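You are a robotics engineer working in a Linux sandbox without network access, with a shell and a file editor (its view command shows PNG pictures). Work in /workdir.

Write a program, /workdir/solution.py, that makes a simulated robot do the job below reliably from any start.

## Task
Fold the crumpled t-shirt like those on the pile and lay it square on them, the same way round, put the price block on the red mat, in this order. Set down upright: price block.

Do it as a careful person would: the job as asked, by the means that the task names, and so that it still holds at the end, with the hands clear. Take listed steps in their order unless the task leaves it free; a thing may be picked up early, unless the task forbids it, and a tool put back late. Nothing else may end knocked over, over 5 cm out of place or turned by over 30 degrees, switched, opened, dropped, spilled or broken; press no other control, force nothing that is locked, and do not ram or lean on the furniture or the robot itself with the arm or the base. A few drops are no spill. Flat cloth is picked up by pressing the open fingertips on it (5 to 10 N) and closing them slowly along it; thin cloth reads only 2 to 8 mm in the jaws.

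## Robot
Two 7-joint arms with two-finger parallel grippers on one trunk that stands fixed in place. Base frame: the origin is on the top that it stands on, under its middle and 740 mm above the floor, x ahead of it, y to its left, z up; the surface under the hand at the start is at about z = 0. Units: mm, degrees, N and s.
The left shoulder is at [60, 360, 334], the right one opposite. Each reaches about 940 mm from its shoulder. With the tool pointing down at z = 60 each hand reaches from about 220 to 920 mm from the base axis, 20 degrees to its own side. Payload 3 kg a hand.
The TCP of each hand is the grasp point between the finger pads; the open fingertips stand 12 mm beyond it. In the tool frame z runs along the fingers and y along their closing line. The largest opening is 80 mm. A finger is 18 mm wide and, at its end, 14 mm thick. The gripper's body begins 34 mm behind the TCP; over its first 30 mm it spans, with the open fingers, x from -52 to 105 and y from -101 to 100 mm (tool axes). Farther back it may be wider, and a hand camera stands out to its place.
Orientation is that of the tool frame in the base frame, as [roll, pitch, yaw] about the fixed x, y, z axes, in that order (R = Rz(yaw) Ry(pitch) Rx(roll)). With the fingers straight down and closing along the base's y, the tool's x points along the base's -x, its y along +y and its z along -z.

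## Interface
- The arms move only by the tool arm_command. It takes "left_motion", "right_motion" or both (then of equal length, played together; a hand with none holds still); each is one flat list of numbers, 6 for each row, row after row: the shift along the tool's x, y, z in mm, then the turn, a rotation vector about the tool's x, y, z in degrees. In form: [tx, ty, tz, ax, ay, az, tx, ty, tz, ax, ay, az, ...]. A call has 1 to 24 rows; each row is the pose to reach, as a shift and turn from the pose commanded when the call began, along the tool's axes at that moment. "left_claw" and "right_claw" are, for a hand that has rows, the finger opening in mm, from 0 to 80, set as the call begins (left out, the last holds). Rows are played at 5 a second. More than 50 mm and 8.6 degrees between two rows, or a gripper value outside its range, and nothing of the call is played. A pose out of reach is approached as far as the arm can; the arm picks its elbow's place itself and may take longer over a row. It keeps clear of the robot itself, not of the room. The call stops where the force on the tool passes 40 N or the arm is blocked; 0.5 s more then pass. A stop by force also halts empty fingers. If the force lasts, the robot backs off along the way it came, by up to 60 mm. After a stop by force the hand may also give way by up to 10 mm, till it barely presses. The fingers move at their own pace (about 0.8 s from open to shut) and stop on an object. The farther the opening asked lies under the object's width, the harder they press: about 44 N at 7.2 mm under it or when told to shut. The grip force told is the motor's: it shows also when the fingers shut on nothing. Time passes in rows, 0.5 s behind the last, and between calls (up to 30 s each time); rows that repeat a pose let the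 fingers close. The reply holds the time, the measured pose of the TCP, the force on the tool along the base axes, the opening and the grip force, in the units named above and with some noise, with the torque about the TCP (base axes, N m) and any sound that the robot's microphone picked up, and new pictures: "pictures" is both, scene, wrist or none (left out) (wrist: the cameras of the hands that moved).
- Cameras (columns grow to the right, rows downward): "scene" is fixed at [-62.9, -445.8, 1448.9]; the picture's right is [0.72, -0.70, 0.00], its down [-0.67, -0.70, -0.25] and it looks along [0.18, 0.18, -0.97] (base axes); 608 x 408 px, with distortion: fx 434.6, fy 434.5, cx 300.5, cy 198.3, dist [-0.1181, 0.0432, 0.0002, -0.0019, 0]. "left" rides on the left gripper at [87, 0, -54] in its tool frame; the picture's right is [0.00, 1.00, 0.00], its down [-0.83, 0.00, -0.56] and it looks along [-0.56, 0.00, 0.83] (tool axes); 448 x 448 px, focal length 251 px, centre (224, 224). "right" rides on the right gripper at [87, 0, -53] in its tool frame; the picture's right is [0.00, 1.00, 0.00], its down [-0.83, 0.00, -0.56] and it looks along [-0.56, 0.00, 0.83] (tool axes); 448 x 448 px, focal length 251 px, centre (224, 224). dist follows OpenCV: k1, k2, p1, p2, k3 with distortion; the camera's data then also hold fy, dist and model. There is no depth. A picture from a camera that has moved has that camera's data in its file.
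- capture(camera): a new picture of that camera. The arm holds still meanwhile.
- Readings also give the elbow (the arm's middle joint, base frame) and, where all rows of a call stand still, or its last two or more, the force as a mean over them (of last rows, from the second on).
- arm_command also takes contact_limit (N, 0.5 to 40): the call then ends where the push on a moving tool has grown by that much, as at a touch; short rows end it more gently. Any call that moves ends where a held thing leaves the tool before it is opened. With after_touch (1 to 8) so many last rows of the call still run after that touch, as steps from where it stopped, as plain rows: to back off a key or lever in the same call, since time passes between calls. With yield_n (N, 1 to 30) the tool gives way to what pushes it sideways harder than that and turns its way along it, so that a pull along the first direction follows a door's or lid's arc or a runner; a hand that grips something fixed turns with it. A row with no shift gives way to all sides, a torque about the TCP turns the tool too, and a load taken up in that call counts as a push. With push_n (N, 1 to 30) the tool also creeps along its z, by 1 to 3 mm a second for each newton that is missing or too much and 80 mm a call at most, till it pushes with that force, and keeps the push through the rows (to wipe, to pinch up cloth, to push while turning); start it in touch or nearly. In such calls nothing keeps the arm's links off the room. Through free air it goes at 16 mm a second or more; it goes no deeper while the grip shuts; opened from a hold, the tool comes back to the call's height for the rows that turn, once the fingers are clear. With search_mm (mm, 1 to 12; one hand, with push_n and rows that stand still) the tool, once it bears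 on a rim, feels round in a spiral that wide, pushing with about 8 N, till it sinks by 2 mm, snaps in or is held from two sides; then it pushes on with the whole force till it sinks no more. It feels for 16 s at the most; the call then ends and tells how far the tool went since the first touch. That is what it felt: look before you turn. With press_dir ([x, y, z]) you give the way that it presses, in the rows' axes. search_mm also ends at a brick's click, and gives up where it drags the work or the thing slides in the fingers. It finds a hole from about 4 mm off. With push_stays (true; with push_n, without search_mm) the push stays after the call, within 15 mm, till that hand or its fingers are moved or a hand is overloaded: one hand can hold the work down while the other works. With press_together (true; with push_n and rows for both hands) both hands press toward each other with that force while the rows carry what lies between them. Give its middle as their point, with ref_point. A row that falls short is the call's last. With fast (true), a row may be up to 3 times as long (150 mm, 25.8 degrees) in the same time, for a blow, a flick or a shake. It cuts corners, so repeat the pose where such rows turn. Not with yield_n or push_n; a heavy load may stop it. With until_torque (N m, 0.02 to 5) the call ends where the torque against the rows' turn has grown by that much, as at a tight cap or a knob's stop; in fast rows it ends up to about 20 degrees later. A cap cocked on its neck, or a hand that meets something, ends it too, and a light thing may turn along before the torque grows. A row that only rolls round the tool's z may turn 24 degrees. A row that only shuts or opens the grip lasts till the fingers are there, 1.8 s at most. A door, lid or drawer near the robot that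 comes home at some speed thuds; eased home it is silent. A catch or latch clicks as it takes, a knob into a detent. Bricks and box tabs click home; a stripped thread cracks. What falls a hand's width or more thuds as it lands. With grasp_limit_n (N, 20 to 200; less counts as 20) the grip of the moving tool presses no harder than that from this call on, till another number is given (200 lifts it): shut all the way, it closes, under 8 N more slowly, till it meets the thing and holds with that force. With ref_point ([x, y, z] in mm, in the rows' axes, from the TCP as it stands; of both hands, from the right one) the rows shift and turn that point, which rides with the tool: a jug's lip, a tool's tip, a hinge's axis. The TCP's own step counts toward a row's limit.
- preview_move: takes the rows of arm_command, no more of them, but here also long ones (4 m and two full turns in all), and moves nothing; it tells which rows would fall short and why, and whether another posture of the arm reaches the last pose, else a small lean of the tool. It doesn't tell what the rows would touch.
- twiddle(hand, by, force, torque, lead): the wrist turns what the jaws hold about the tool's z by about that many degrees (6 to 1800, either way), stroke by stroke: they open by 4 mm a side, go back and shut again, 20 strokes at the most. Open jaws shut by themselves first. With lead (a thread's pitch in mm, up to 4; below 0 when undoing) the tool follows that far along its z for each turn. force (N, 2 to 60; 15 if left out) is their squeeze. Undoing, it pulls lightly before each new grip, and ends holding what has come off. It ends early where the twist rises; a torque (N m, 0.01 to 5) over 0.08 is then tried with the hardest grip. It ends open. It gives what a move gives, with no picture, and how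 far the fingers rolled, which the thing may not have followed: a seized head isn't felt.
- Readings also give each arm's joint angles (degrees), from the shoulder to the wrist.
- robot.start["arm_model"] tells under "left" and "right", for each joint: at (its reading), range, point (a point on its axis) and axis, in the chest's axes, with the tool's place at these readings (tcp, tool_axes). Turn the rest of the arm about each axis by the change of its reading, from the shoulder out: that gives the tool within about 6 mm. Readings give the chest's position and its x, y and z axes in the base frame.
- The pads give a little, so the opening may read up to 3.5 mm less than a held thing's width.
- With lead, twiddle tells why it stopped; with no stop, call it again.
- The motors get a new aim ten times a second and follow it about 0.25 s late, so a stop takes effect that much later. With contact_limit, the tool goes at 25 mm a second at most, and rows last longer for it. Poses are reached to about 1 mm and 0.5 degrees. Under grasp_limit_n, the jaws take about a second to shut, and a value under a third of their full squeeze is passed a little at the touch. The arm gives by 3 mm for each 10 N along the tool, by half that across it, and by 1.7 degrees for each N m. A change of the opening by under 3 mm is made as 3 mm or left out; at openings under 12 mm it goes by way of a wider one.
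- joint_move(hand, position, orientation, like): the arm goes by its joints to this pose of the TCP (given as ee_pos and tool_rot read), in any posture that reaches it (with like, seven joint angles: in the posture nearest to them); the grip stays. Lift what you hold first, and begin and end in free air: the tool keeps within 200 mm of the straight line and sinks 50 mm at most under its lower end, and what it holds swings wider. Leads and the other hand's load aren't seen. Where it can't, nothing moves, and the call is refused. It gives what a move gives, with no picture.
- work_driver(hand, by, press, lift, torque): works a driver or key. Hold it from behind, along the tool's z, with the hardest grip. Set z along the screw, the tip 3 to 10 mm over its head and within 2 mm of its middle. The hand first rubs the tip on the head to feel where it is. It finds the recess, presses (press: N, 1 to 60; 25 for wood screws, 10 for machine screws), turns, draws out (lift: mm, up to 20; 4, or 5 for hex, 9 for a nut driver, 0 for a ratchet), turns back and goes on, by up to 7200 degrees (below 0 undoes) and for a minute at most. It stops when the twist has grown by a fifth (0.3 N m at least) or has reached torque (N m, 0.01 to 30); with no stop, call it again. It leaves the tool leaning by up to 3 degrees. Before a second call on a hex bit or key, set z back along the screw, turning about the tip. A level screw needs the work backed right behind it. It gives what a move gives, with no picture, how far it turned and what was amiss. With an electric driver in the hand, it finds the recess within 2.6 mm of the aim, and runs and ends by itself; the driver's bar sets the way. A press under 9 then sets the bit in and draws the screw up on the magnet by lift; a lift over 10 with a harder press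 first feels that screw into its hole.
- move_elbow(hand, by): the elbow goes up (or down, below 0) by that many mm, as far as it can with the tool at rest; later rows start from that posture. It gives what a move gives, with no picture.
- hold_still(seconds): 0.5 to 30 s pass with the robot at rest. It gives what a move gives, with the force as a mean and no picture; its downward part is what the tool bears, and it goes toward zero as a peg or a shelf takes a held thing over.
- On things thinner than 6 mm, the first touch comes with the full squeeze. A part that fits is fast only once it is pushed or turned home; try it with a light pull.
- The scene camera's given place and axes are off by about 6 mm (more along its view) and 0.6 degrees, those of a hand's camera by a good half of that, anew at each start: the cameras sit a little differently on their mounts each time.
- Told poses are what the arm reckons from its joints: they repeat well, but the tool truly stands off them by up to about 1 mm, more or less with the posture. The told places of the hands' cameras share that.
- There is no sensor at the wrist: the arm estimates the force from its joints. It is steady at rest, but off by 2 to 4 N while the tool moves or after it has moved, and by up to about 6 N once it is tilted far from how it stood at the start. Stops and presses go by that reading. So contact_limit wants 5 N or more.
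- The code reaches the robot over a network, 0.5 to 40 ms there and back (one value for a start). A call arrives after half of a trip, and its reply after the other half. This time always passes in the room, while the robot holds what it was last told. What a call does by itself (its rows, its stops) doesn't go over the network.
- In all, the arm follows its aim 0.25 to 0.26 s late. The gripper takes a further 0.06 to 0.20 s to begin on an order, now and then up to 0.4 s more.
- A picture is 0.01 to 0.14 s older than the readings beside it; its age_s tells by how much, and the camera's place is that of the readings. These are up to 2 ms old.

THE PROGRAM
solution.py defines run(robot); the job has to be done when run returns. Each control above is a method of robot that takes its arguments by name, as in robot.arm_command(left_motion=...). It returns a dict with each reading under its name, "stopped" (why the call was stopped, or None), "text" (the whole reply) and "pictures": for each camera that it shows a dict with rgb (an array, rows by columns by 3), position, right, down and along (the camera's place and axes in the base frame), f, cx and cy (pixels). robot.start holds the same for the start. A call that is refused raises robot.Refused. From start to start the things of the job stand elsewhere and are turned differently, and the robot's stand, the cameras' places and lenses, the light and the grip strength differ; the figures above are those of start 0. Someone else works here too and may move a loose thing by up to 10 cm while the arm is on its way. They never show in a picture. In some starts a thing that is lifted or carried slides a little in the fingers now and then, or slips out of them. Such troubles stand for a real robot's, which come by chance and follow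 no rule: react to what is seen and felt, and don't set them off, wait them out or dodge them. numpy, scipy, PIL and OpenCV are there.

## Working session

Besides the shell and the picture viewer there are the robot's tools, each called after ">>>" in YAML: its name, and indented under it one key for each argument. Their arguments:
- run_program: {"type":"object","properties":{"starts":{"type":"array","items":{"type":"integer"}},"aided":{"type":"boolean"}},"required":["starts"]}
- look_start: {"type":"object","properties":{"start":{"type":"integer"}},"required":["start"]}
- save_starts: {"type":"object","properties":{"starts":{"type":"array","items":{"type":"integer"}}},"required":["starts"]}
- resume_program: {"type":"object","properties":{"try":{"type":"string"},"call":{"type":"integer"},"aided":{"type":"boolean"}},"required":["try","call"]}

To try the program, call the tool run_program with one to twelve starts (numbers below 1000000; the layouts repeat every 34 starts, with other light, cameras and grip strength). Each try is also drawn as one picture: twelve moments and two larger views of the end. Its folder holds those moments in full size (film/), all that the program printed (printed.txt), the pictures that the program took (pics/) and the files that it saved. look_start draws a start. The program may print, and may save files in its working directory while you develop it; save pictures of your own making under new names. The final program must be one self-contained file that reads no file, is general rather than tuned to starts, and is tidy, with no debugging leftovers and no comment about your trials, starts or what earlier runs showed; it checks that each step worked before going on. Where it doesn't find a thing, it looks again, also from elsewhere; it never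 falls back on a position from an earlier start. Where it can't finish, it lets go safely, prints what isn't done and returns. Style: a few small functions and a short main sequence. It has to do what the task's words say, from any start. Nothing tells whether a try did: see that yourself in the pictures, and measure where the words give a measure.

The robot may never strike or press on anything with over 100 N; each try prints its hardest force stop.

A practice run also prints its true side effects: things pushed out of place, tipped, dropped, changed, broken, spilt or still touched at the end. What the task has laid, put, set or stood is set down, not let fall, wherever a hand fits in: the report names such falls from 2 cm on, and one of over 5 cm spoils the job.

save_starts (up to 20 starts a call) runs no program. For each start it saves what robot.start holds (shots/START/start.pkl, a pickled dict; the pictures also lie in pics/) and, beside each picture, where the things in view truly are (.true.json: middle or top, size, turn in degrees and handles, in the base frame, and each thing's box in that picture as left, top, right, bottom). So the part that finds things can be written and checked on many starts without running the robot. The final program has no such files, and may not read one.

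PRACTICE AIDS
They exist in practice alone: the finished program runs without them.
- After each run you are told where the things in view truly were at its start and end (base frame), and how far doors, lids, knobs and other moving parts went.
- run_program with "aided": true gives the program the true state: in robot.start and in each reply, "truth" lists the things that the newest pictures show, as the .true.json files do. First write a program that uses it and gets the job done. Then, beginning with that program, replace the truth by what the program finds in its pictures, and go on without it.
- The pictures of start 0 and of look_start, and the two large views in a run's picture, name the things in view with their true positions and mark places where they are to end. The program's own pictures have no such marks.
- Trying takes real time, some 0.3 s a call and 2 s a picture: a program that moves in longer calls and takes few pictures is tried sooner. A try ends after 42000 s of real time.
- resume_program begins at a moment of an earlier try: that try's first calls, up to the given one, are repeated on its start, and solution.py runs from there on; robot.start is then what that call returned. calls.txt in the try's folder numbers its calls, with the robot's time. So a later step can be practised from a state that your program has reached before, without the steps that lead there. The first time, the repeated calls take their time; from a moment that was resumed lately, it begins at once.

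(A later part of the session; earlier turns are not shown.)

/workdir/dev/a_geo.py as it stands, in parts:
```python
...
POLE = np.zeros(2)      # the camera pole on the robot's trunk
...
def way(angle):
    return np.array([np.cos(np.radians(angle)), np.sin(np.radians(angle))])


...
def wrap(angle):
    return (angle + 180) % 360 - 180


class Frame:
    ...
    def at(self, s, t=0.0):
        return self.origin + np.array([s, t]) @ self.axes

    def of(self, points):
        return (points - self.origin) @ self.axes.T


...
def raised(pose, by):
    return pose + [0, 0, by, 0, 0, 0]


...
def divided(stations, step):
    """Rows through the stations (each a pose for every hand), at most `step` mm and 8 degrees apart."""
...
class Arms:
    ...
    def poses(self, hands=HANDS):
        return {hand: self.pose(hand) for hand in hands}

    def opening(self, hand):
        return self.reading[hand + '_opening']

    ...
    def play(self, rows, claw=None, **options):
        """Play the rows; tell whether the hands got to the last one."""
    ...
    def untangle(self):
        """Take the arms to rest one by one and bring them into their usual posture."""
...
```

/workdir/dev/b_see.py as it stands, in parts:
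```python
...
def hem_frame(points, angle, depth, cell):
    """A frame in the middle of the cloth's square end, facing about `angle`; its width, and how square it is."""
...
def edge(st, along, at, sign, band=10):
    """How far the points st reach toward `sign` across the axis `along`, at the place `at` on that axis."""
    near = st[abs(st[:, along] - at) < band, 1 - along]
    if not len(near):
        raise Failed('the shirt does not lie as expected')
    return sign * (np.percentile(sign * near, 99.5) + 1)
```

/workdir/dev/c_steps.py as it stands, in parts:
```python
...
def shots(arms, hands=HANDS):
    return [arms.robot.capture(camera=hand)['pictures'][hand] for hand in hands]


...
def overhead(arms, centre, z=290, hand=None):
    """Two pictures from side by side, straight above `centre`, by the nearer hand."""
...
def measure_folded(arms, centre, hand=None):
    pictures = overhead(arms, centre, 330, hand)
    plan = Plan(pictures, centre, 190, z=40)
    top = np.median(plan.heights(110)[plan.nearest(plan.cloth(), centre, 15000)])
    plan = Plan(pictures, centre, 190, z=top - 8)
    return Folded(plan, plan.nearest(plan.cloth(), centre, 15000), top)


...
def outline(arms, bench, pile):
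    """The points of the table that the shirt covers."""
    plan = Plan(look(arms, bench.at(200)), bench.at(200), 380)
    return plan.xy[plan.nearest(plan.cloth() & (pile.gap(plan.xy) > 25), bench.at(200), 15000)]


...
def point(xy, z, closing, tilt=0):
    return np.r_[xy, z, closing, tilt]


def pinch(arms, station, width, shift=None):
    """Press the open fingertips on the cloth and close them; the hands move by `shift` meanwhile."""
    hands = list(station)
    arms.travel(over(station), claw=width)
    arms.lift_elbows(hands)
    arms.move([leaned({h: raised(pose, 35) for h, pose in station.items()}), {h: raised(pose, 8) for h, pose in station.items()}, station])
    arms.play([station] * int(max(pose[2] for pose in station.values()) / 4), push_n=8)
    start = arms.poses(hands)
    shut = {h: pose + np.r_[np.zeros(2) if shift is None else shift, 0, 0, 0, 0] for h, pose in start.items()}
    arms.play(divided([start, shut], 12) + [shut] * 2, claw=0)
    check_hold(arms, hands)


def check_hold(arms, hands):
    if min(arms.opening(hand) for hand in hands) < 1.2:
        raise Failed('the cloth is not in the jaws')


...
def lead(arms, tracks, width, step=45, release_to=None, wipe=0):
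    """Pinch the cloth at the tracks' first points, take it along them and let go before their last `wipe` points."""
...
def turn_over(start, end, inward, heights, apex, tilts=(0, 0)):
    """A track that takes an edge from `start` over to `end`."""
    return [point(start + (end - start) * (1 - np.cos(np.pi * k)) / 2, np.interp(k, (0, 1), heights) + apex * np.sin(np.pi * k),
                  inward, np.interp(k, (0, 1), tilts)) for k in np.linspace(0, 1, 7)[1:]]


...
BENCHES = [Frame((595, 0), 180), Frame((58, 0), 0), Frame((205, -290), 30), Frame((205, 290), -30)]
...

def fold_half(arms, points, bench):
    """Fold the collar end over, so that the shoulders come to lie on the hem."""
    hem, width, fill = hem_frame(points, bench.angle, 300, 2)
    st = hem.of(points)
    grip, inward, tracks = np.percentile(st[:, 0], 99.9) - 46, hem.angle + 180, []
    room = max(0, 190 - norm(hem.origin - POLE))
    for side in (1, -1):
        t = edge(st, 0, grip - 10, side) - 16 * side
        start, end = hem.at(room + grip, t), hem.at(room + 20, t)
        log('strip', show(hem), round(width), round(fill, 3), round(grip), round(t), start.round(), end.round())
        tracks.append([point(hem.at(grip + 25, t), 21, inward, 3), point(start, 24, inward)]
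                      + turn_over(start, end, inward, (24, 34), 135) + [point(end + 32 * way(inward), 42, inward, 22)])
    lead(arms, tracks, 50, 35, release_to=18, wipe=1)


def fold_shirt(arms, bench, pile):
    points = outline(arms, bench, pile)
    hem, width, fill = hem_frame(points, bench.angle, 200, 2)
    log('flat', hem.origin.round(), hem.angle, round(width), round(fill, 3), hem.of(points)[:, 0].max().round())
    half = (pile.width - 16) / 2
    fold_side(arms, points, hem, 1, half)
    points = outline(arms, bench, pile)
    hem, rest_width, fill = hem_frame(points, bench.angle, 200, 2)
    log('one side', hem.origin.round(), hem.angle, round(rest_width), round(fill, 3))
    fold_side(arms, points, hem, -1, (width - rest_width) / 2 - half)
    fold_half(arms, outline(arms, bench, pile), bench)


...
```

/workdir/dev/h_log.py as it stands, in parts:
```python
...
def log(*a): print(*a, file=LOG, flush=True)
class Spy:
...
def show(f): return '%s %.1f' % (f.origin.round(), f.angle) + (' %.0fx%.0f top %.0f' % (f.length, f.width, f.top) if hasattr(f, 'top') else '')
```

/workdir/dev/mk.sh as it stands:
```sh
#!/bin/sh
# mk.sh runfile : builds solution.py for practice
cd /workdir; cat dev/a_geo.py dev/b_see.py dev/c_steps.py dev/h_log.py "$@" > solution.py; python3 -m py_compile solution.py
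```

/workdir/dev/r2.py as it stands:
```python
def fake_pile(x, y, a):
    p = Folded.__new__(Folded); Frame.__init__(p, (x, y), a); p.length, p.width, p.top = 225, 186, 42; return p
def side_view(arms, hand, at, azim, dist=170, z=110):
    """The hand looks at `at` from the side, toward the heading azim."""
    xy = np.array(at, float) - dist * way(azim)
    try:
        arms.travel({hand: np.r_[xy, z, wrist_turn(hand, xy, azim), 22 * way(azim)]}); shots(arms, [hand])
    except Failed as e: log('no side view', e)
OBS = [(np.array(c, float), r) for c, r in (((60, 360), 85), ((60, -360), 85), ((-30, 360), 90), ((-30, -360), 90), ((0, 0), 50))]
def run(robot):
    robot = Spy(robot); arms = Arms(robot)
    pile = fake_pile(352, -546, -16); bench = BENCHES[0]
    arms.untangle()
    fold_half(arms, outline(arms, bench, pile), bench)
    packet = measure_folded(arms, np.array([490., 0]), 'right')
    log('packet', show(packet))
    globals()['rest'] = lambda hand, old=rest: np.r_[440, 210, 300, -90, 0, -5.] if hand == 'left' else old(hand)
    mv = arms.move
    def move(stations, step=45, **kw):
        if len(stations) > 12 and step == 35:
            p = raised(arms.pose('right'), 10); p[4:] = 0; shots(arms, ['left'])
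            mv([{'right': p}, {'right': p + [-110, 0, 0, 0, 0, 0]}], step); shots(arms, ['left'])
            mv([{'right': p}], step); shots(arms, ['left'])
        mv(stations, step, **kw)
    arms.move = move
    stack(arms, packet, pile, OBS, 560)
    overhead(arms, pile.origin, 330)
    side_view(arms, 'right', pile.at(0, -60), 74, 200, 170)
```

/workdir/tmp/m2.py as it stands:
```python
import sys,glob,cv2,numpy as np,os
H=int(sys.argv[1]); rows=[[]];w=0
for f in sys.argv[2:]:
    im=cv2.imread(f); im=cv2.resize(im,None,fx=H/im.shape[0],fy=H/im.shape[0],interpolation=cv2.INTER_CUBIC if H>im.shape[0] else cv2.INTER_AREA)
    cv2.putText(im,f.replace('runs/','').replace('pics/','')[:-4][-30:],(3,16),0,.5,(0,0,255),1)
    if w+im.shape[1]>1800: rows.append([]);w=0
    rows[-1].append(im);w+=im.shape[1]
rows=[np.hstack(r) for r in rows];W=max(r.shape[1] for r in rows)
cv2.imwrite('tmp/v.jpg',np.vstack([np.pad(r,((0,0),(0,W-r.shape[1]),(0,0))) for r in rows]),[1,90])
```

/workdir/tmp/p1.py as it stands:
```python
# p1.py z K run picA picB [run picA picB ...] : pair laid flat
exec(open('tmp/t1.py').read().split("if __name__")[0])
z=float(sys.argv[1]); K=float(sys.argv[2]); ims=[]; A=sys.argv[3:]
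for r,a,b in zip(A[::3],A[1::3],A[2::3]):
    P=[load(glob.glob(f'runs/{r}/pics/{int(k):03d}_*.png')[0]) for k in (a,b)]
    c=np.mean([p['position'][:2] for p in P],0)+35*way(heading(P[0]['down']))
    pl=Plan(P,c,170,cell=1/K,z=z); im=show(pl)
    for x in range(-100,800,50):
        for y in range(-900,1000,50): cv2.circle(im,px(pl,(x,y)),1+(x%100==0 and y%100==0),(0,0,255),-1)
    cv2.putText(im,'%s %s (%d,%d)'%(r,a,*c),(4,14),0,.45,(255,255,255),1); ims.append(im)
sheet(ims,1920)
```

View /workdir/tmp/v.jpg

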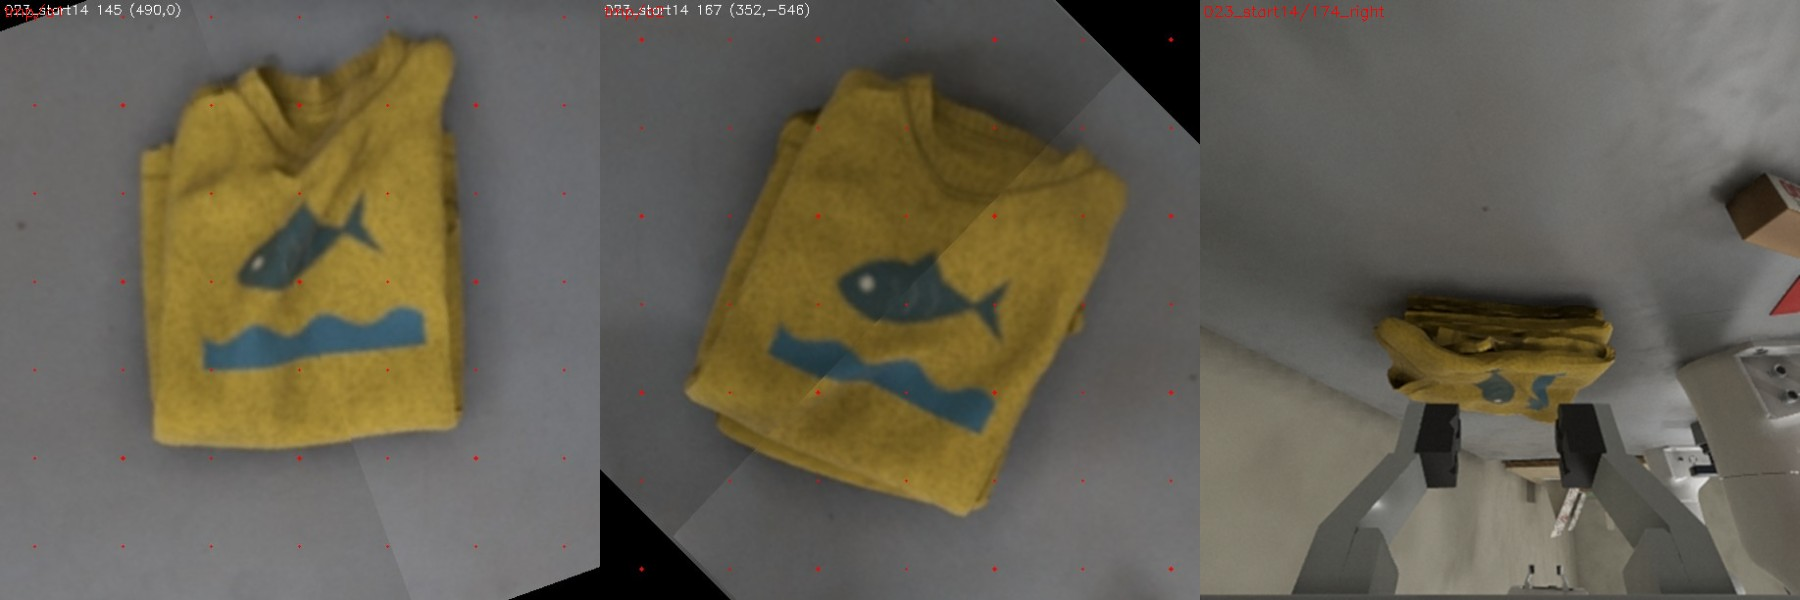

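```bash
cd /workdir; cp -r dev dev_023; python3 - <<'E'
s=open('dev/c_steps.py').read()
a=s.index('def fold_half'); b=s.index('def fold_shirt')
s=s[:a]+'''def fold_half(arms, points, bench):
    """Fold the collar end over, so that the shoulders come to lie on the hem."""
    hem, width, fill = hem_frame(points, bench.angle, 300, 2)
    st, inward, tracks = hem.of(points), hem.angle + 180, []
    room = max(0, 190 - norm(hem.origin - POLE))
    for side in (1, -1):
        t = edge(st, 0, st[:, 0].max() - 56, side) - 15 * side
        grip = edge(st, 1, t, 1) - 38
        start, end = hem.at(room + grip, t), hem.at(room + 28, t)
        log('strip', show(hem), round(width), round(fill, 3), st[:, 0].max().round(), round(grip), round(t), start.round(), end.round())
        tracks.append([point(hem.at(grip + 25, t), 21, inward, 3), point(start, 24, inward)]
                      + turn_over(start, end, inward, (24, 34), 135) + [point(end + 32 * way(inward), 42, inward, 22)])
    lead(arms, tracks, 50, 35, release_to=18, wipe=1)


'''+s[b:]
s+='''

def hang_stack(arms, packet, pile):
    """Hang the folded shirt by its fold, carry it over and lay it on the pile, collar first."""
    grip, angle = 32 - packet.length / 2, packet.angle + wrap(pile.angle - packet.angle)
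    track = [point(packet.at(grip - 30), 22, packet.angle, 8), point(packet.at(grip + 50), 130, packet.angle),
             point(packet.at(grip + 90), pile.top + 240, packet.angle)]
    lay = [(250, 225), (190, 165), (100, 92), (30, 45), (-16, 27), (-38, 30)]
    track += [point(pile.at(grip + s), pile.top + z, angle) for s, z in lay]
    lead(arms, [track], 60, 30, release_to=30, wipe=1)
'''
open('dev/c_steps.py','w').write(s)
s=open('dev/r2.py').read()
a=s.index('def run')
s=s[:a]+'''def run(robot):
    robot = Spy(robot); arms = Arms(robot)
    pile = fake_pile(352, -546, -16); bench = BENCHES[0]
    arms.untangle()
    fold_half(arms, outline(arms, bench, pile), bench)
    packet = measure_folded(arms, np.array([490., 0]), 'right')
    log('packet', show(packet))
    globals()['rest'] = lambda hand, old=rest: np.r_[300, 200, 260, -40, 25, -15.] if hand == 'left' else old(hand)
    mv = arms.move
    def move(stations, step=45, **kw):
        if len(stations) == 7 and step == 30:
            mv(stations[:2], step); arms.play([arms.poses(['right'])] * 2, pictures='scene'); shots(arms, ['left', 'right'])
            mv(stations[2:4], step); shots(arms, ['right'])
            mv(stations[4:], step); shots(arms, ['right'])
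        else: mv(stations, step, **kw)
    arms.move = move
    hang_stack(arms, packet, pile)
    overhead(arms, pile.origin, 330)
    side_view(arms, 'right', pile.at(0, -60), 74, 200, 170)
    overhead(arms, np.array([116., -693]), 160)
'''
open('dev/r2.py','w').write(s)
E
dev/mk.sh dev/r2.py
```

```text
(no output)
```

>>> resume_program:
  try: "013_start14"
  call: 86
  aided: true

```text
start 14: the program crashed; ended at 205 s after 74 calls; force stops 0; side effects: none; picture: runs/024_start14/film.png
truly, at the start (base frame, mm): yellow t-shirt middle [204.0, -81.0, 28.0], its own corners (two of the hem, then the upper outer ends) [[138.0, -74.0, 2.0], [182.0, -155.0, 2.0], [217.0, -176.0, 1.0], [146.0, -7.0, 1.0]], the middle of its top edge [305.0, -83.0, 2.0], 20% lying open; price block middle [116.0, -693.0, 17.0], turned 145.0 degrees; red mat top [25.0, -575.0, 3.0], turned -90.0 degrees; folded yellow t-shirt middle [352.0, -546.0, 31.0], turned -106.0 degrees
truly, at the end (base frame, mm): yellow t-shirt middle [505.0, 4.0, 15.0], its own corners (two of the hem, then the upper outer ends) [[583.0, 26.0, 10.0], [573.0, -21.0, 8.0], [484.0, -65.0, 21.0], [529.0, 58.0, 9.0]], the middle of its top edge [619.0, -9.0, 2.0], 28% lying open; price block middle [116.0, -693.0, 17.0], turned 145.0 degrees; red mat top [25.0, -575.0, 3.0], turned -90.0 degrees
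Traceback (most recent call last):
  File "solution.py", line 729, in run
    hang_stack(arms, packet, pile)
    ~~~~~~~~~~^^^^^^^^^^^^^^^^^^^^
  File "solution.py", line 668, in hang_stack
    lead(arms, [track], 60, 30, release_to=30, wipe=1)
    ~~~~^^^^^^^^^^^^^^^^^^^^^^^^^^^^^^^^^^^^^^^^^^^^^^
  File "solution.py", line 484, in lead
    stations = arms.plan(tracks)
  File "solution.py", line 249, in plan
    raise Failed('the arms cannot reach there')
<run_path>.Failed: the arms cannot reach there
```

```bash
cd /workdir; cut -c1-250 runs/024_start14/log.txt | grep -v shot | tail -28; ls runs/024_start14/pics/*.png | tail -3;  python3 tmp/p1.py 20 2.2 024_start14 $(ls runs/024_start14/pics/*.png | tail -2 | xargs -n1 basename | cut -c1-3 | sed 's/^0*//')
```

```text
     ['left hand out of reach, approached as far as the arm can: row 1']
49 preview left hand would fall short: row 4 (row 4: joint 2, 4 at its end (1 is at the shoulder); short by 63.0 mm and 6.0 degrees; another posture of the arm reaches the last pose)
51 arm 3  t=187.6 real=226  l(330 641 680) F-1 o18.1 j-5,95,-15 r(327 -640 478) F-2 o18.4 j-14,134,-22
52 mov 0 hand,by t=188.4 real=227  l(330 641 680) F-1 o18.1 j-5,95,-15 r(327 -640 478) F-2 o18.4 j-14,134,-22
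     ['right hand out of reach, approached as far as the arm can: row 1']
54 arm 4  t=189.7 real=229  l(330 641 680) F-1 o18.1 j-5,95,-15 r(330 -640 481) F-1 o18.4 j-14,134,-22
55 joi 0 hand,position,like,orientation t=195.0 real=237  l(300 200 259) F-1 o18.1 j-18,164,131 r(330 -640 481) F-1 o18.4 j-14,134,-22
56 joi 0 hand,position,like,orientation t=196.3 real=239  l(300 200 260) F-1 o18.1 j-18,164,131 r(330 -640 480) F-2 o18.4 j3,135,-9
57 preview left hand would fall short: row 1, 2, 3, 4 (row 1: joint 5, 6 at its end (1 is at the shoulder); short by 1.0 mm and 21.0 degrees; another posture of the arm reaches the last pose)
58 preview left hand would fall short: row 1, 2, 3, 4, 5, 6 (row 1: joint 5, 6 at its end (1 is at the shoulder); short by 133.0 mm and 11.0 degrees; another posture of the arm reaches the last pose)
59 preview left hand would fall short: row 1, 2, 3, 4, 5, 6, 7, 8, 9, 10, 11, 12, 13, 14 (row 1: joint 5, 6 at its end (1 is at the shoulder); short by 18.0 mm and 7.0 degrees; no clear posture reaches the last 
60 preview left hand would fall short: row 1, 2, 3, 4, 5, 6, 7, 8, 9, 10, 11, 12, 13, 14, 15, 16 (row 1: joint 5, 6 at its end (1 is at the shoulder); short by 134.0 mm and 22.0 degrees; no clear posture reaches
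61 mov 0 hand,by t=197.4 real=244  l(300 200 260) F0 o18.1 j-14,162,138 r(330 -640 480) F-2 o18.4 j3,135,-9
     ['left hand out of reach, approached as far as the arm can: row 1']
62 preview left hand would fall short: row 1, 2, 3, 4 (row 1: joint 5, 6 at its end (1 is at the shoulder); short by 0.0 mm and 19.0 degrees; another posture of the arm reaches the last pose)
63 preview left hand would fall short: row 1 (row 1: joint 5, 6 at its end (1 is at the shoulder); short by 68.0 mm and 5.0 degrees; another posture of the arm reaches the last pose)
64 mov 0 hand,by t=198.2 real=246  l(300 200 260) F0 o18.1 j-14,162,138 r(330 -640 480) F-2 o18.4 j3,135,-9
     ['right hand out of reach, approached as far as the arm can: row 1']
66 arm 4  t=199.6 real=247  l(300 200 260) F0 o18.1 j-14,162,138 r(330 -640 480) F-2 o18.4 j3,134,-9
67 mov 0 hand,by t=200.7 real=249  l(300 200 260) F0 o18.1 j-6,159,154 r(330 -640 480) F-2 o18.4 j3,134,-9
     ['left hand out of reach, approached as far as the arm can: row 1']
68 preview left hand would fall short: row 1, 2, 3, 4 (row 1: joint 5, 6 at its end (1 is at the shoulder); short by 1.0 mm and 19.0 degrees; another posture of the arm reaches the last pose)
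69 preview left hand would fall short: row 1 (row 1: joint 5, 6 at its end (1 is at the shoulder); short by 68.0 mm and 5.0 degrees; another posture of the arm reaches the last pose)
70 mov 0 hand,by t=201.5 real=251  l(300 200 260) F0 o18.1 j-6,159,154 r(330 -640 480) F-2 o18.4 j3,134,-9
     ['right hand out of reach, approached as far as the arm can: row 1']
72 arm 4  t=202.9 real=253  l(300 200 260) F0 o18.1 j-6,159,154 r(330 -640 480) F-1 o18.4 j3,135,-9
73 joi 0 hand,position,like,orientation t=204.2 real=254  l(300 200 260) F-2 o18.1 j-19,163,131 r(330 -640 480) F-1 o18.4 j3,135,-9
74 joi 0 hand,position,like,orientation t=204.9 real=255  l(300 200 260) F-2 o18.1 j-19,163,131 r(330 -640 480) F-1 o18.4 j3,135,-9
runs/024_start14/pics/129_right.png
runs/024_start14/pics/145_right.png
runs/024_start14/pics/148_right.png
```

View /workdir/tmp/v.jpg

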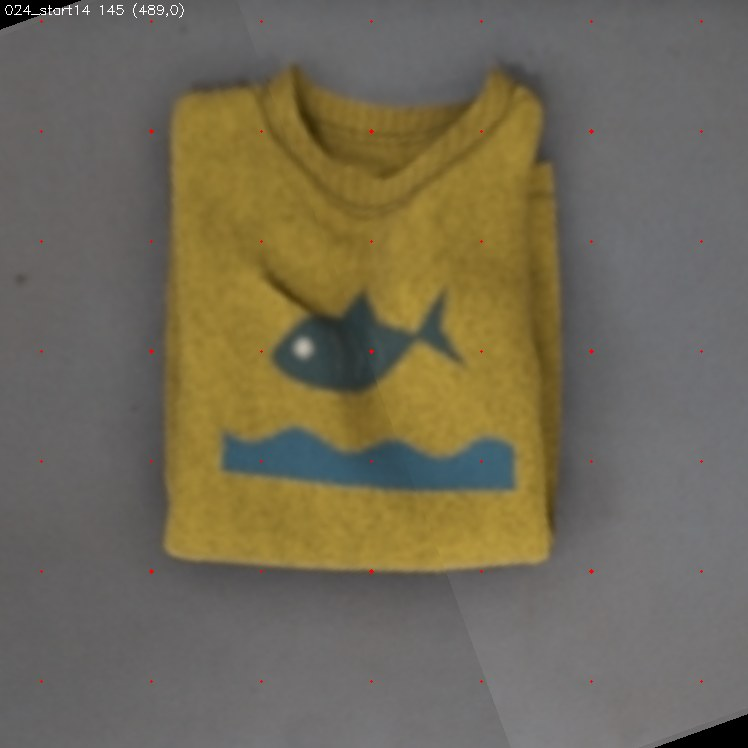

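```bash
cd /workdir; sed -i 's/np.r_\[300, 200, 260, -40, 25, -15.\]/np.r_[440, 230, 300, -90, 0, -15.]/' dev/r2.py; dev/mk.sh dev/r2.py
```

```text
(no output)
```

>>> resume_program:
  try: "013_start14"
  call: 86
  aided: true

```text
start 14: the program ran to its end; ended at 216 s after 67 calls; force stops 1, the hardest at 40 N; side effects: none; picture: runs/025_start14/film.png
truly, at the start (base frame, mm): yellow t-shirt middle [204.0, -81.0, 28.0], its own corners (two of the hem, then the upper outer ends) [[138.0, -74.0, 2.0], [182.0, -155.0, 2.0], [217.0, -176.0, 1.0], [146.0, -7.0, 1.0]], the middle of its top edge [305.0, -83.0, 2.0], 20% lying open; price block middle [116.0, -693.0, 17.0], turned 145.0 degrees; red mat top [25.0, -575.0, 3.0], turned -90.0 degrees; folded yellow t-shirt middle [352.0, -546.0, 31.0], turned -106.0 degrees
truly, at the end (base frame, mm): yellow t-shirt middle [495.0, 5.0, 14.0], its own corners (two of the hem, then the upper outer ends) [[576.0, 23.0, 9.0], [567.0, -26.0, 8.0], [473.0, -74.0, 18.0], [538.0, 63.0, 8.0]], the middle of its top edge [606.0, 0.0, 2.0], 27% lying open; price block middle [116.0, -693.0, 17.0], turned 145.0 degrees; red mat top [25.0, -575.0, 3.0], turned -90.0 degrees; folded yellow t-shirt middle [352.0, -546.0, 31.0], turned -106.0 degrees; folded yellow t-shirt middle [362.0, -545.0, 10.0], turned -109.0 degrees
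```

```bash
cd /workdir; cut -c1-200 runs/025_start14/log.txt | grep -v shot | grep -v "out of reach" | tail -28; ls runs/025_start14/pics/*.png | tail -12 | xargs -n1 basename | tr '\n' ' '; python3 tmp/m2.py 440 $(ls runs/025_start14/pics/*.png | tail -12)
```

```text
strip [584.   0.] 181.0 181 0.967 436.0 395 66 [190. -72.] [557. -66.]
strip [584.   0.] 181.0 181 0.967 436.0 374 -75 [209.  68.] [555.  74.]
23 arm 10  t=155.8 real=47  l(216 78 121) F0 o50.2 j21,166,37 r(210 -92 122) F-1 o50.0 j23,167,28
24 mov 0 hand,by t=156.6 real=48  l(216 78 121) F0 o50.2 j21,166,37 r(210 -92 122) F-1 o50.0 j23,167,28
25 mov 0 hand,by t=157.4 real=49  l(216 78 121) F0 o50.2 j21,166,37 r(210 -92 122) F-1 o50.0 j23,167,28
26 arm 7  t=160.2 real=62  l(183 68 21) F0 o50.5 j12,165,35 r(165 -73 21) F-1 o50.0 j-1,165,-33
27 arm 5 push_n t=161.8 real=77  l(184 68 16) F6 o50.2 j13,165,35 r(165 -72 16) F6 o49.7 j-6,165,-35
28 arm 5  t=163.3 real=95  l(209 67 17) F9 o7.8 j11,164,33 r(190 -71 16) F11 o4.1 j-4,163,-35
29 arm 20  t=167.9 real=158  l(555 76 30) F4 o5.4 j27,120,-31 r(557 -65 30) F0 o3.8 j38,119,-41
30 arm 9  t=170.5 real=191  l(586 75 141) F-1 o18.4 j12,128,-44 r(589 -66 142) F-1 o17.8 j25,126,-52
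32 arm 19  t=175.6 real=204  l(329 640 477) F-1 o18.4 j-9,134,-18 r(536 -26 329) F0 o17.8 j40,96,-7
35 arm 4  t=176.9 real=206  l(330 640 480) F-1 o18.4 j-9,134,-18 r(508 50 331) F0 o17.8 j43,89,-9
packet [507.   6.] -2.0 223x187 top 27
39 arm 13  t=181.3 real=212  l(440 230 301) F1 o59.7 j16,150,27 r(398 9 122) F0 o59.7 j42,138,-38
40 mov 0 hand,by t=182.5 real=214  l(440 230 301) F1 o59.7 j16,150,27 r(398 10 122) F0 o59.7 j27,139,-29
41 arm 4  t=183.8 real=221  l(440 230 301) F1 o59.7 j16,150,27 r(398 9 22) F-1 o59.7 j14,134,-48
42 arm 5 push_n t=185.3 real=240  l(440 230 301) F1 o59.7 j16,150,27 r(399 9 18) F8 o59.4 j13,133,-49
43 arm 5  t=186.2 real=252 stopped in row 3 (right hand): the force on the tool passed its limit  l(440 230 301) F0 o59.7 j16,150,27 r(405 9 17) F1 o46.2 j13,132,-49
44 arm 11  t=188.9 real=271  l(440 230 301) F1 o59.7 j16,150,27 r(518 6 282) F-2 o46.7 j38,114,-9
45 arm 2 pictures t=189.8 real=273  l(440 230 301) F1 o59.7 j16,150,27 r(517 6 282) F-2 o46.7 j38,114,-9
48 arm 23  t=195.0 real=281  l(440 230 301) F0 o59.7 j16,150,27 r(457 -576 206) F0 o46.7 j-1,145,0
50 arm 9  t=197.4 real=285  l(440 230 301) F0 o59.7 j16,150,27 r(260 -519 70) F0 o46.7 j-8,168,0
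52 arm 8  t=199.7 real=289  l(440 230 300) F0 o59.7 j16,150,27 r(240 -512 172) F0 o29.7 j-3,167,-1
54 arm 16  t=203.5 real=294  l(440 230 301) F0 o59.7 j16,150,27 r(348 -599 330) F0 o29.7 j16,137,6
57 arm 4  t=204.8 real=297  l(440 230 300) F0 o59.7 j16,149,26 r(404 -541 330) F-2 o29.7 j21,136,10
60 arm 20  t=209.6 real=303  l(440 230 299) F0 o59.7 j16,150,27 r(281 -796 169) F-1 o29.7 j-1,125,16
63 arm 24  t=215.1 real=311  l(440 230 300) F0 o59.7 j16,150,27 r(82 -732 160) F-1 o29.7 j-19,149,-3
66 arm 4  t=216.5 real=314  l(440 230 300) F0 o59.7 j16,150,27 r(161 -720 160) F0 o29.7 j-14,149,0
145_right.png 148_right.png 158_scene.png 159_left.png 160_right.png 162_right.png 164_right.png 169_right.png 172_right.png 175_right.png 179_right.png 182_right.png 
```

View /workdir/tmp/v.jpg

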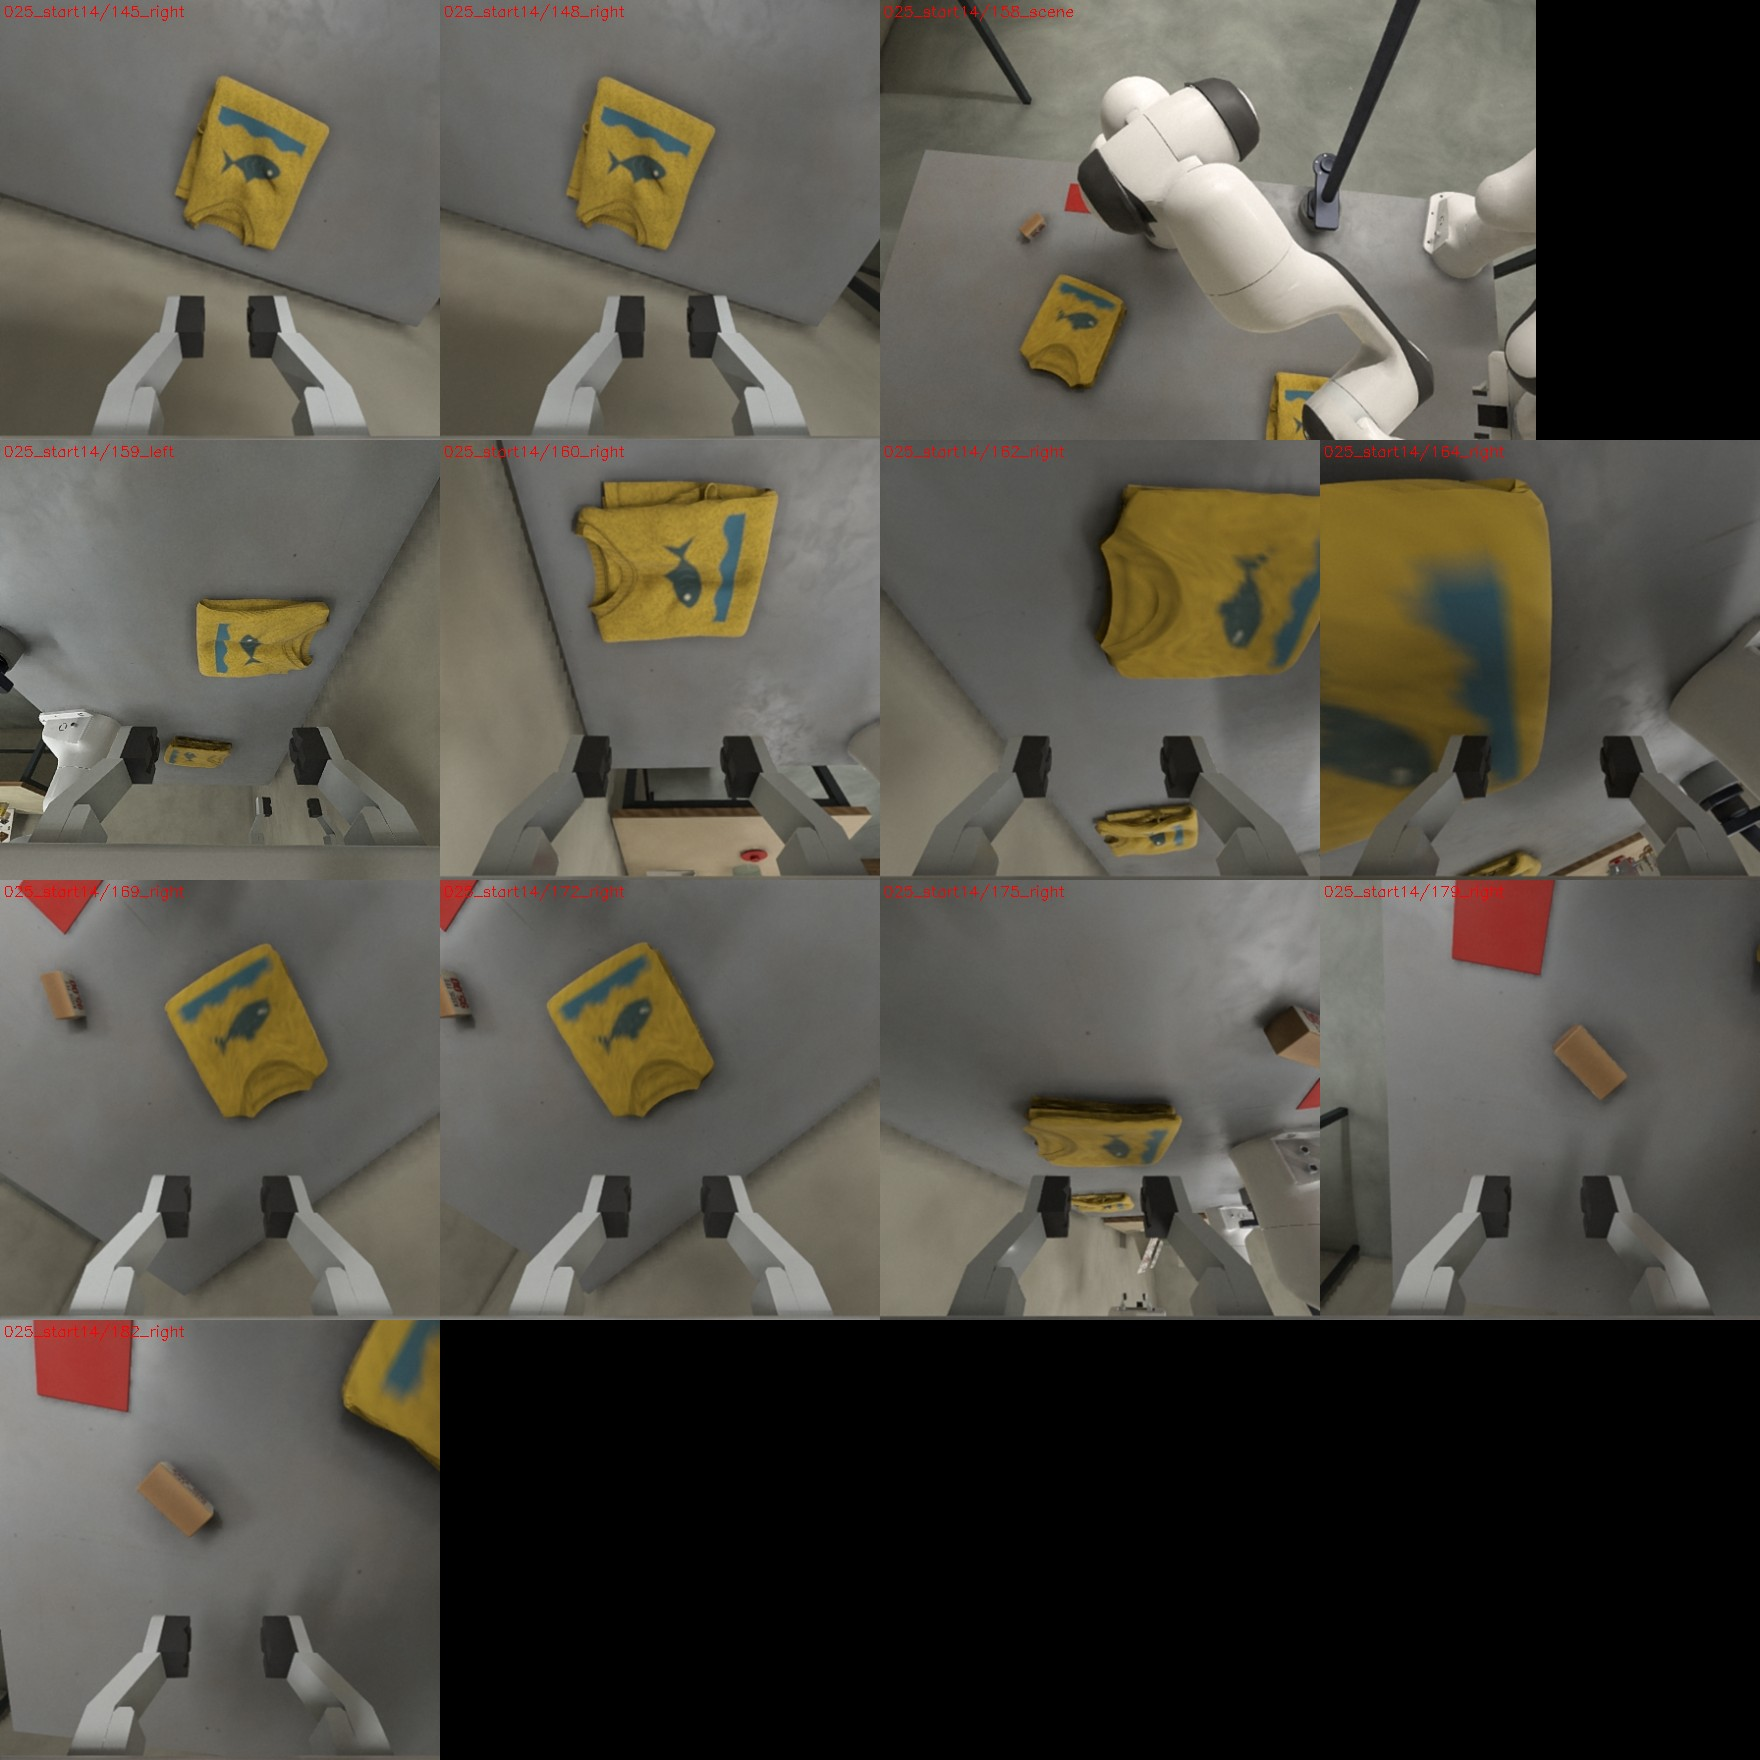

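```bash
cd /workdir; python3 - <<'E'
s=open('dev/c_steps.py').read()
s=s.replace('''    start = arms.poses(hands)
    shut = {h: pose + np.r_[np.zeros(2) if shift is None else shift, 0, 0, 0, 0] for h, pose in start.items()}
    arms.play(divided([start, shut], 12) + [shut] * 2, claw=0)
    check_hold(arms, hands)
''','''    shut = {h: pose + np.r_[shift, 0, 0, 0, 0] for h, pose in arms.poses(hands).items()}
    for eased in (1, 3, 6):
        shut = {h: raised(pose, eased) for h, pose in shut.items()}
        if arms.play(divided([arms.poses(hands), shut], 12) + [shut] * 2, claw=0):
            break
    check_hold(arms, hands)
''').replace("shift=None):","shift=(0, 0)):")
s=s.replace("if min(arms.opening(hand) for hand in hands) < 1.2:","if not all(1.2 < arms.opening(hand) < 40 for hand in hands):")
s=s.replace('''    for side in (1, -1):
        t = edge(st, 0, st[:, 0].max() - 56, side) - 15 * side
        grip = edge(st, 1, t, 1) - 38
        start, end = hem.at(room + grip, t), hem.at(room + 28, t)
''','''    shoulders = np.array([edge(st, 0, st[:, 0].max() - 56, side) - 15 * side for side in (1, -1)])
    for t, landing in zip(shoulders, shoulders - shoulders.mean() + [3, -3]):
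        grip = edge(st, 1, t, 1) - 38
        start, end = hem.at(room + grip, t), hem.at(room + 26, landing)
''')
open('dev/c_steps.py','w').write(s)
E
sed -i '/overhead(arms, np.array(\[116/d' dev/r2.py; dev/mk.sh dev/r2.py
```

```text
(no output)
```

>>> resume_program:
  try: "013_start14"
  call: 86
  aided: true

```text
start 14: the program ran to its end; ended at 215 s after 61 calls; force stops 0; side effects: none; picture: runs/026_start14/film.png
truly, at the start (base frame, mm): yellow t-shirt middle [204.0, -81.0, 28.0], its own corners (two of the hem, then the upper outer ends) [[138.0, -74.0, 2.0], [182.0, -155.0, 2.0], [217.0, -176.0, 1.0], [146.0, -7.0, 1.0]], the middle of its top edge [305.0, -83.0, 2.0], 20% lying open; price block middle [116.0, -693.0, 17.0], turned 145.0 degrees; red mat top [25.0, -575.0, 3.0], turned -90.0 degrees; folded yellow t-shirt middle [352.0, -546.0, 31.0], turned -106.0 degrees
truly, at the end (base frame, mm): yellow t-shirt middle [364.0, -542.0, 55.0], its own corners (two of the hem, then the upper outer ends) [[444.0, -531.0, 43.0], [398.0, -594.0, 54.0], [431.0, -654.0, 22.0], [481.0, -459.0, 7.0]], the middle of its top edge [441.0, -579.0, 43.0], 30% lying open; price block middle [116.0, -693.0, 17.0], turned 145.0 degrees; red mat top [25.0, -575.0, 3.0], turned -90.0 degrees; folded yellow t-shirt middle [352.0, -546.0, 31.0], turned -106.0 degrees; folded yellow t-shirt middle [362.0, -545.0, 10.0], turned -109.0 degrees
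```

```bash
cd /workdir; R=$(ls -d runs/* | tail -1); cut -c1-200 $R/log.txt | grep -v shot | grep -v "out of reach" | tail -22; python3 tmp/m2.py 440 $(ls $R/pics/*.png | tail -9)
```

```text
25 mov 0 hand,by t=157.2 real=76  l(215 79 122) F-1 o50.2 j20,166,36 r(211 -92 121) F-1 o50.0 j23,167,28
26 arm 7  t=159.8 real=93  l(184 67 21) F-1 o50.2 j12,165,35 r(167 -71 21) F-1 o50.0 j-2,166,-25
27 arm 5 push_n t=161.3 real=113  l(183 68 16) F6 o50.0 j12,165,35 r(167 -72 16) F6 o49.7 j-7,166,-26
28 arm 5  t=163.4 real=141  l(209 68 17) F6 o8.1 j10,163,33 r(192 -72 17) F6 o3.8 j-5,164,-27
29 arm 20  t=168.0 real=216  l(557 73 32) F1 o6.8 j27,120,-30 r(559 -76 30) F0 o3.5 j38,119,-43
30 arm 9  t=175.3 real=354  l(590 73 142) F-1 o17.8 j10,127,-44 r(590 -74 142) F-1 o18.4 j27,126,-55
32 arm 19  t=180.4 real=387  l(330 639 481) F-1 o17.8 j-10,134,-19 r(536 -26 330) F0 o18.4 j42,95,-7
35 arm 4  t=181.8 real=390  l(330 640 480) F-1 o17.8 j-10,134,-19 r(508 49 330) F-1 o18.4 j44,89,-10
packet [519.  20.] 4.4 218x214 top 27
39 arm 13  t=185.9 real=397  l(440 230 300) F0 o59.9 j14,150,25 r(412 13 122) F-1 o59.9 j43,136,-40
40 mov 0 hand,by t=186.9 real=398  l(440 230 300) F0 o59.9 j14,150,25 r(412 13 122) F-2 o59.9 j34,137,-34
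41 arm 4  t=188.2 real=408  l(440 230 300) F0 o59.9 j14,150,25 r(411 12 22) F-1 o59.9 j17,132,-52
42 arm 5 push_n t=189.8 real=430  l(440 230 300) F0 o59.9 j14,150,25 r(412 12 18) F8 o59.7 j18,131,-51
43 arm 5  t=191.3 real=455  l(440 230 300) F0 o59.9 j14,150,25 r(442 14 17) F2 o4.3 j18,127,-50
44 arm 11  t=194.0 real=496  l(440 230 300) F0 o59.9 j14,150,25 r(531 22 282) F-1 o4.3 j42,109,-13
45 arm 2 pictures t=194.9 real=507  l(440 230 300) F0 o59.9 j14,150,25 r(531 22 281) F-1 o4.3 j42,109,-13
48 arm 24  t=200.2 real=573  l(440 230 300) F0 o59.9 j14,150,25 r(459 -578 208) F-1 o4.3 j7,144,0
50 arm 9  t=202.6 real=614  l(440 230 300) F0 o59.9 j14,150,25 r(262 -520 69) F1 o4.3 j0,168,0
52 arm 8  t=204.9 real=651  l(440 230 300) F0 o59.9 j14,150,25 r(241 -514 172) F-2 o30.2 j3,167,1
54 arm 16  t=209.4 real=658  l(439 230 300) F-1 o59.9 j14,150,25 r(350 -599 329) F-1 o30.2 j22,137,7
57 arm 4  t=210.8 real=660  l(440 230 300) F-1 o59.9 j14,150,25 r(405 -542 330) F0 o30.2 j27,135,12
60 arm 20  t=215.3 real=667  l(440 230 300) F-1 o59.9 j14,150,26 r(280 -797 170) F0 o30.2 j1,126,15
```

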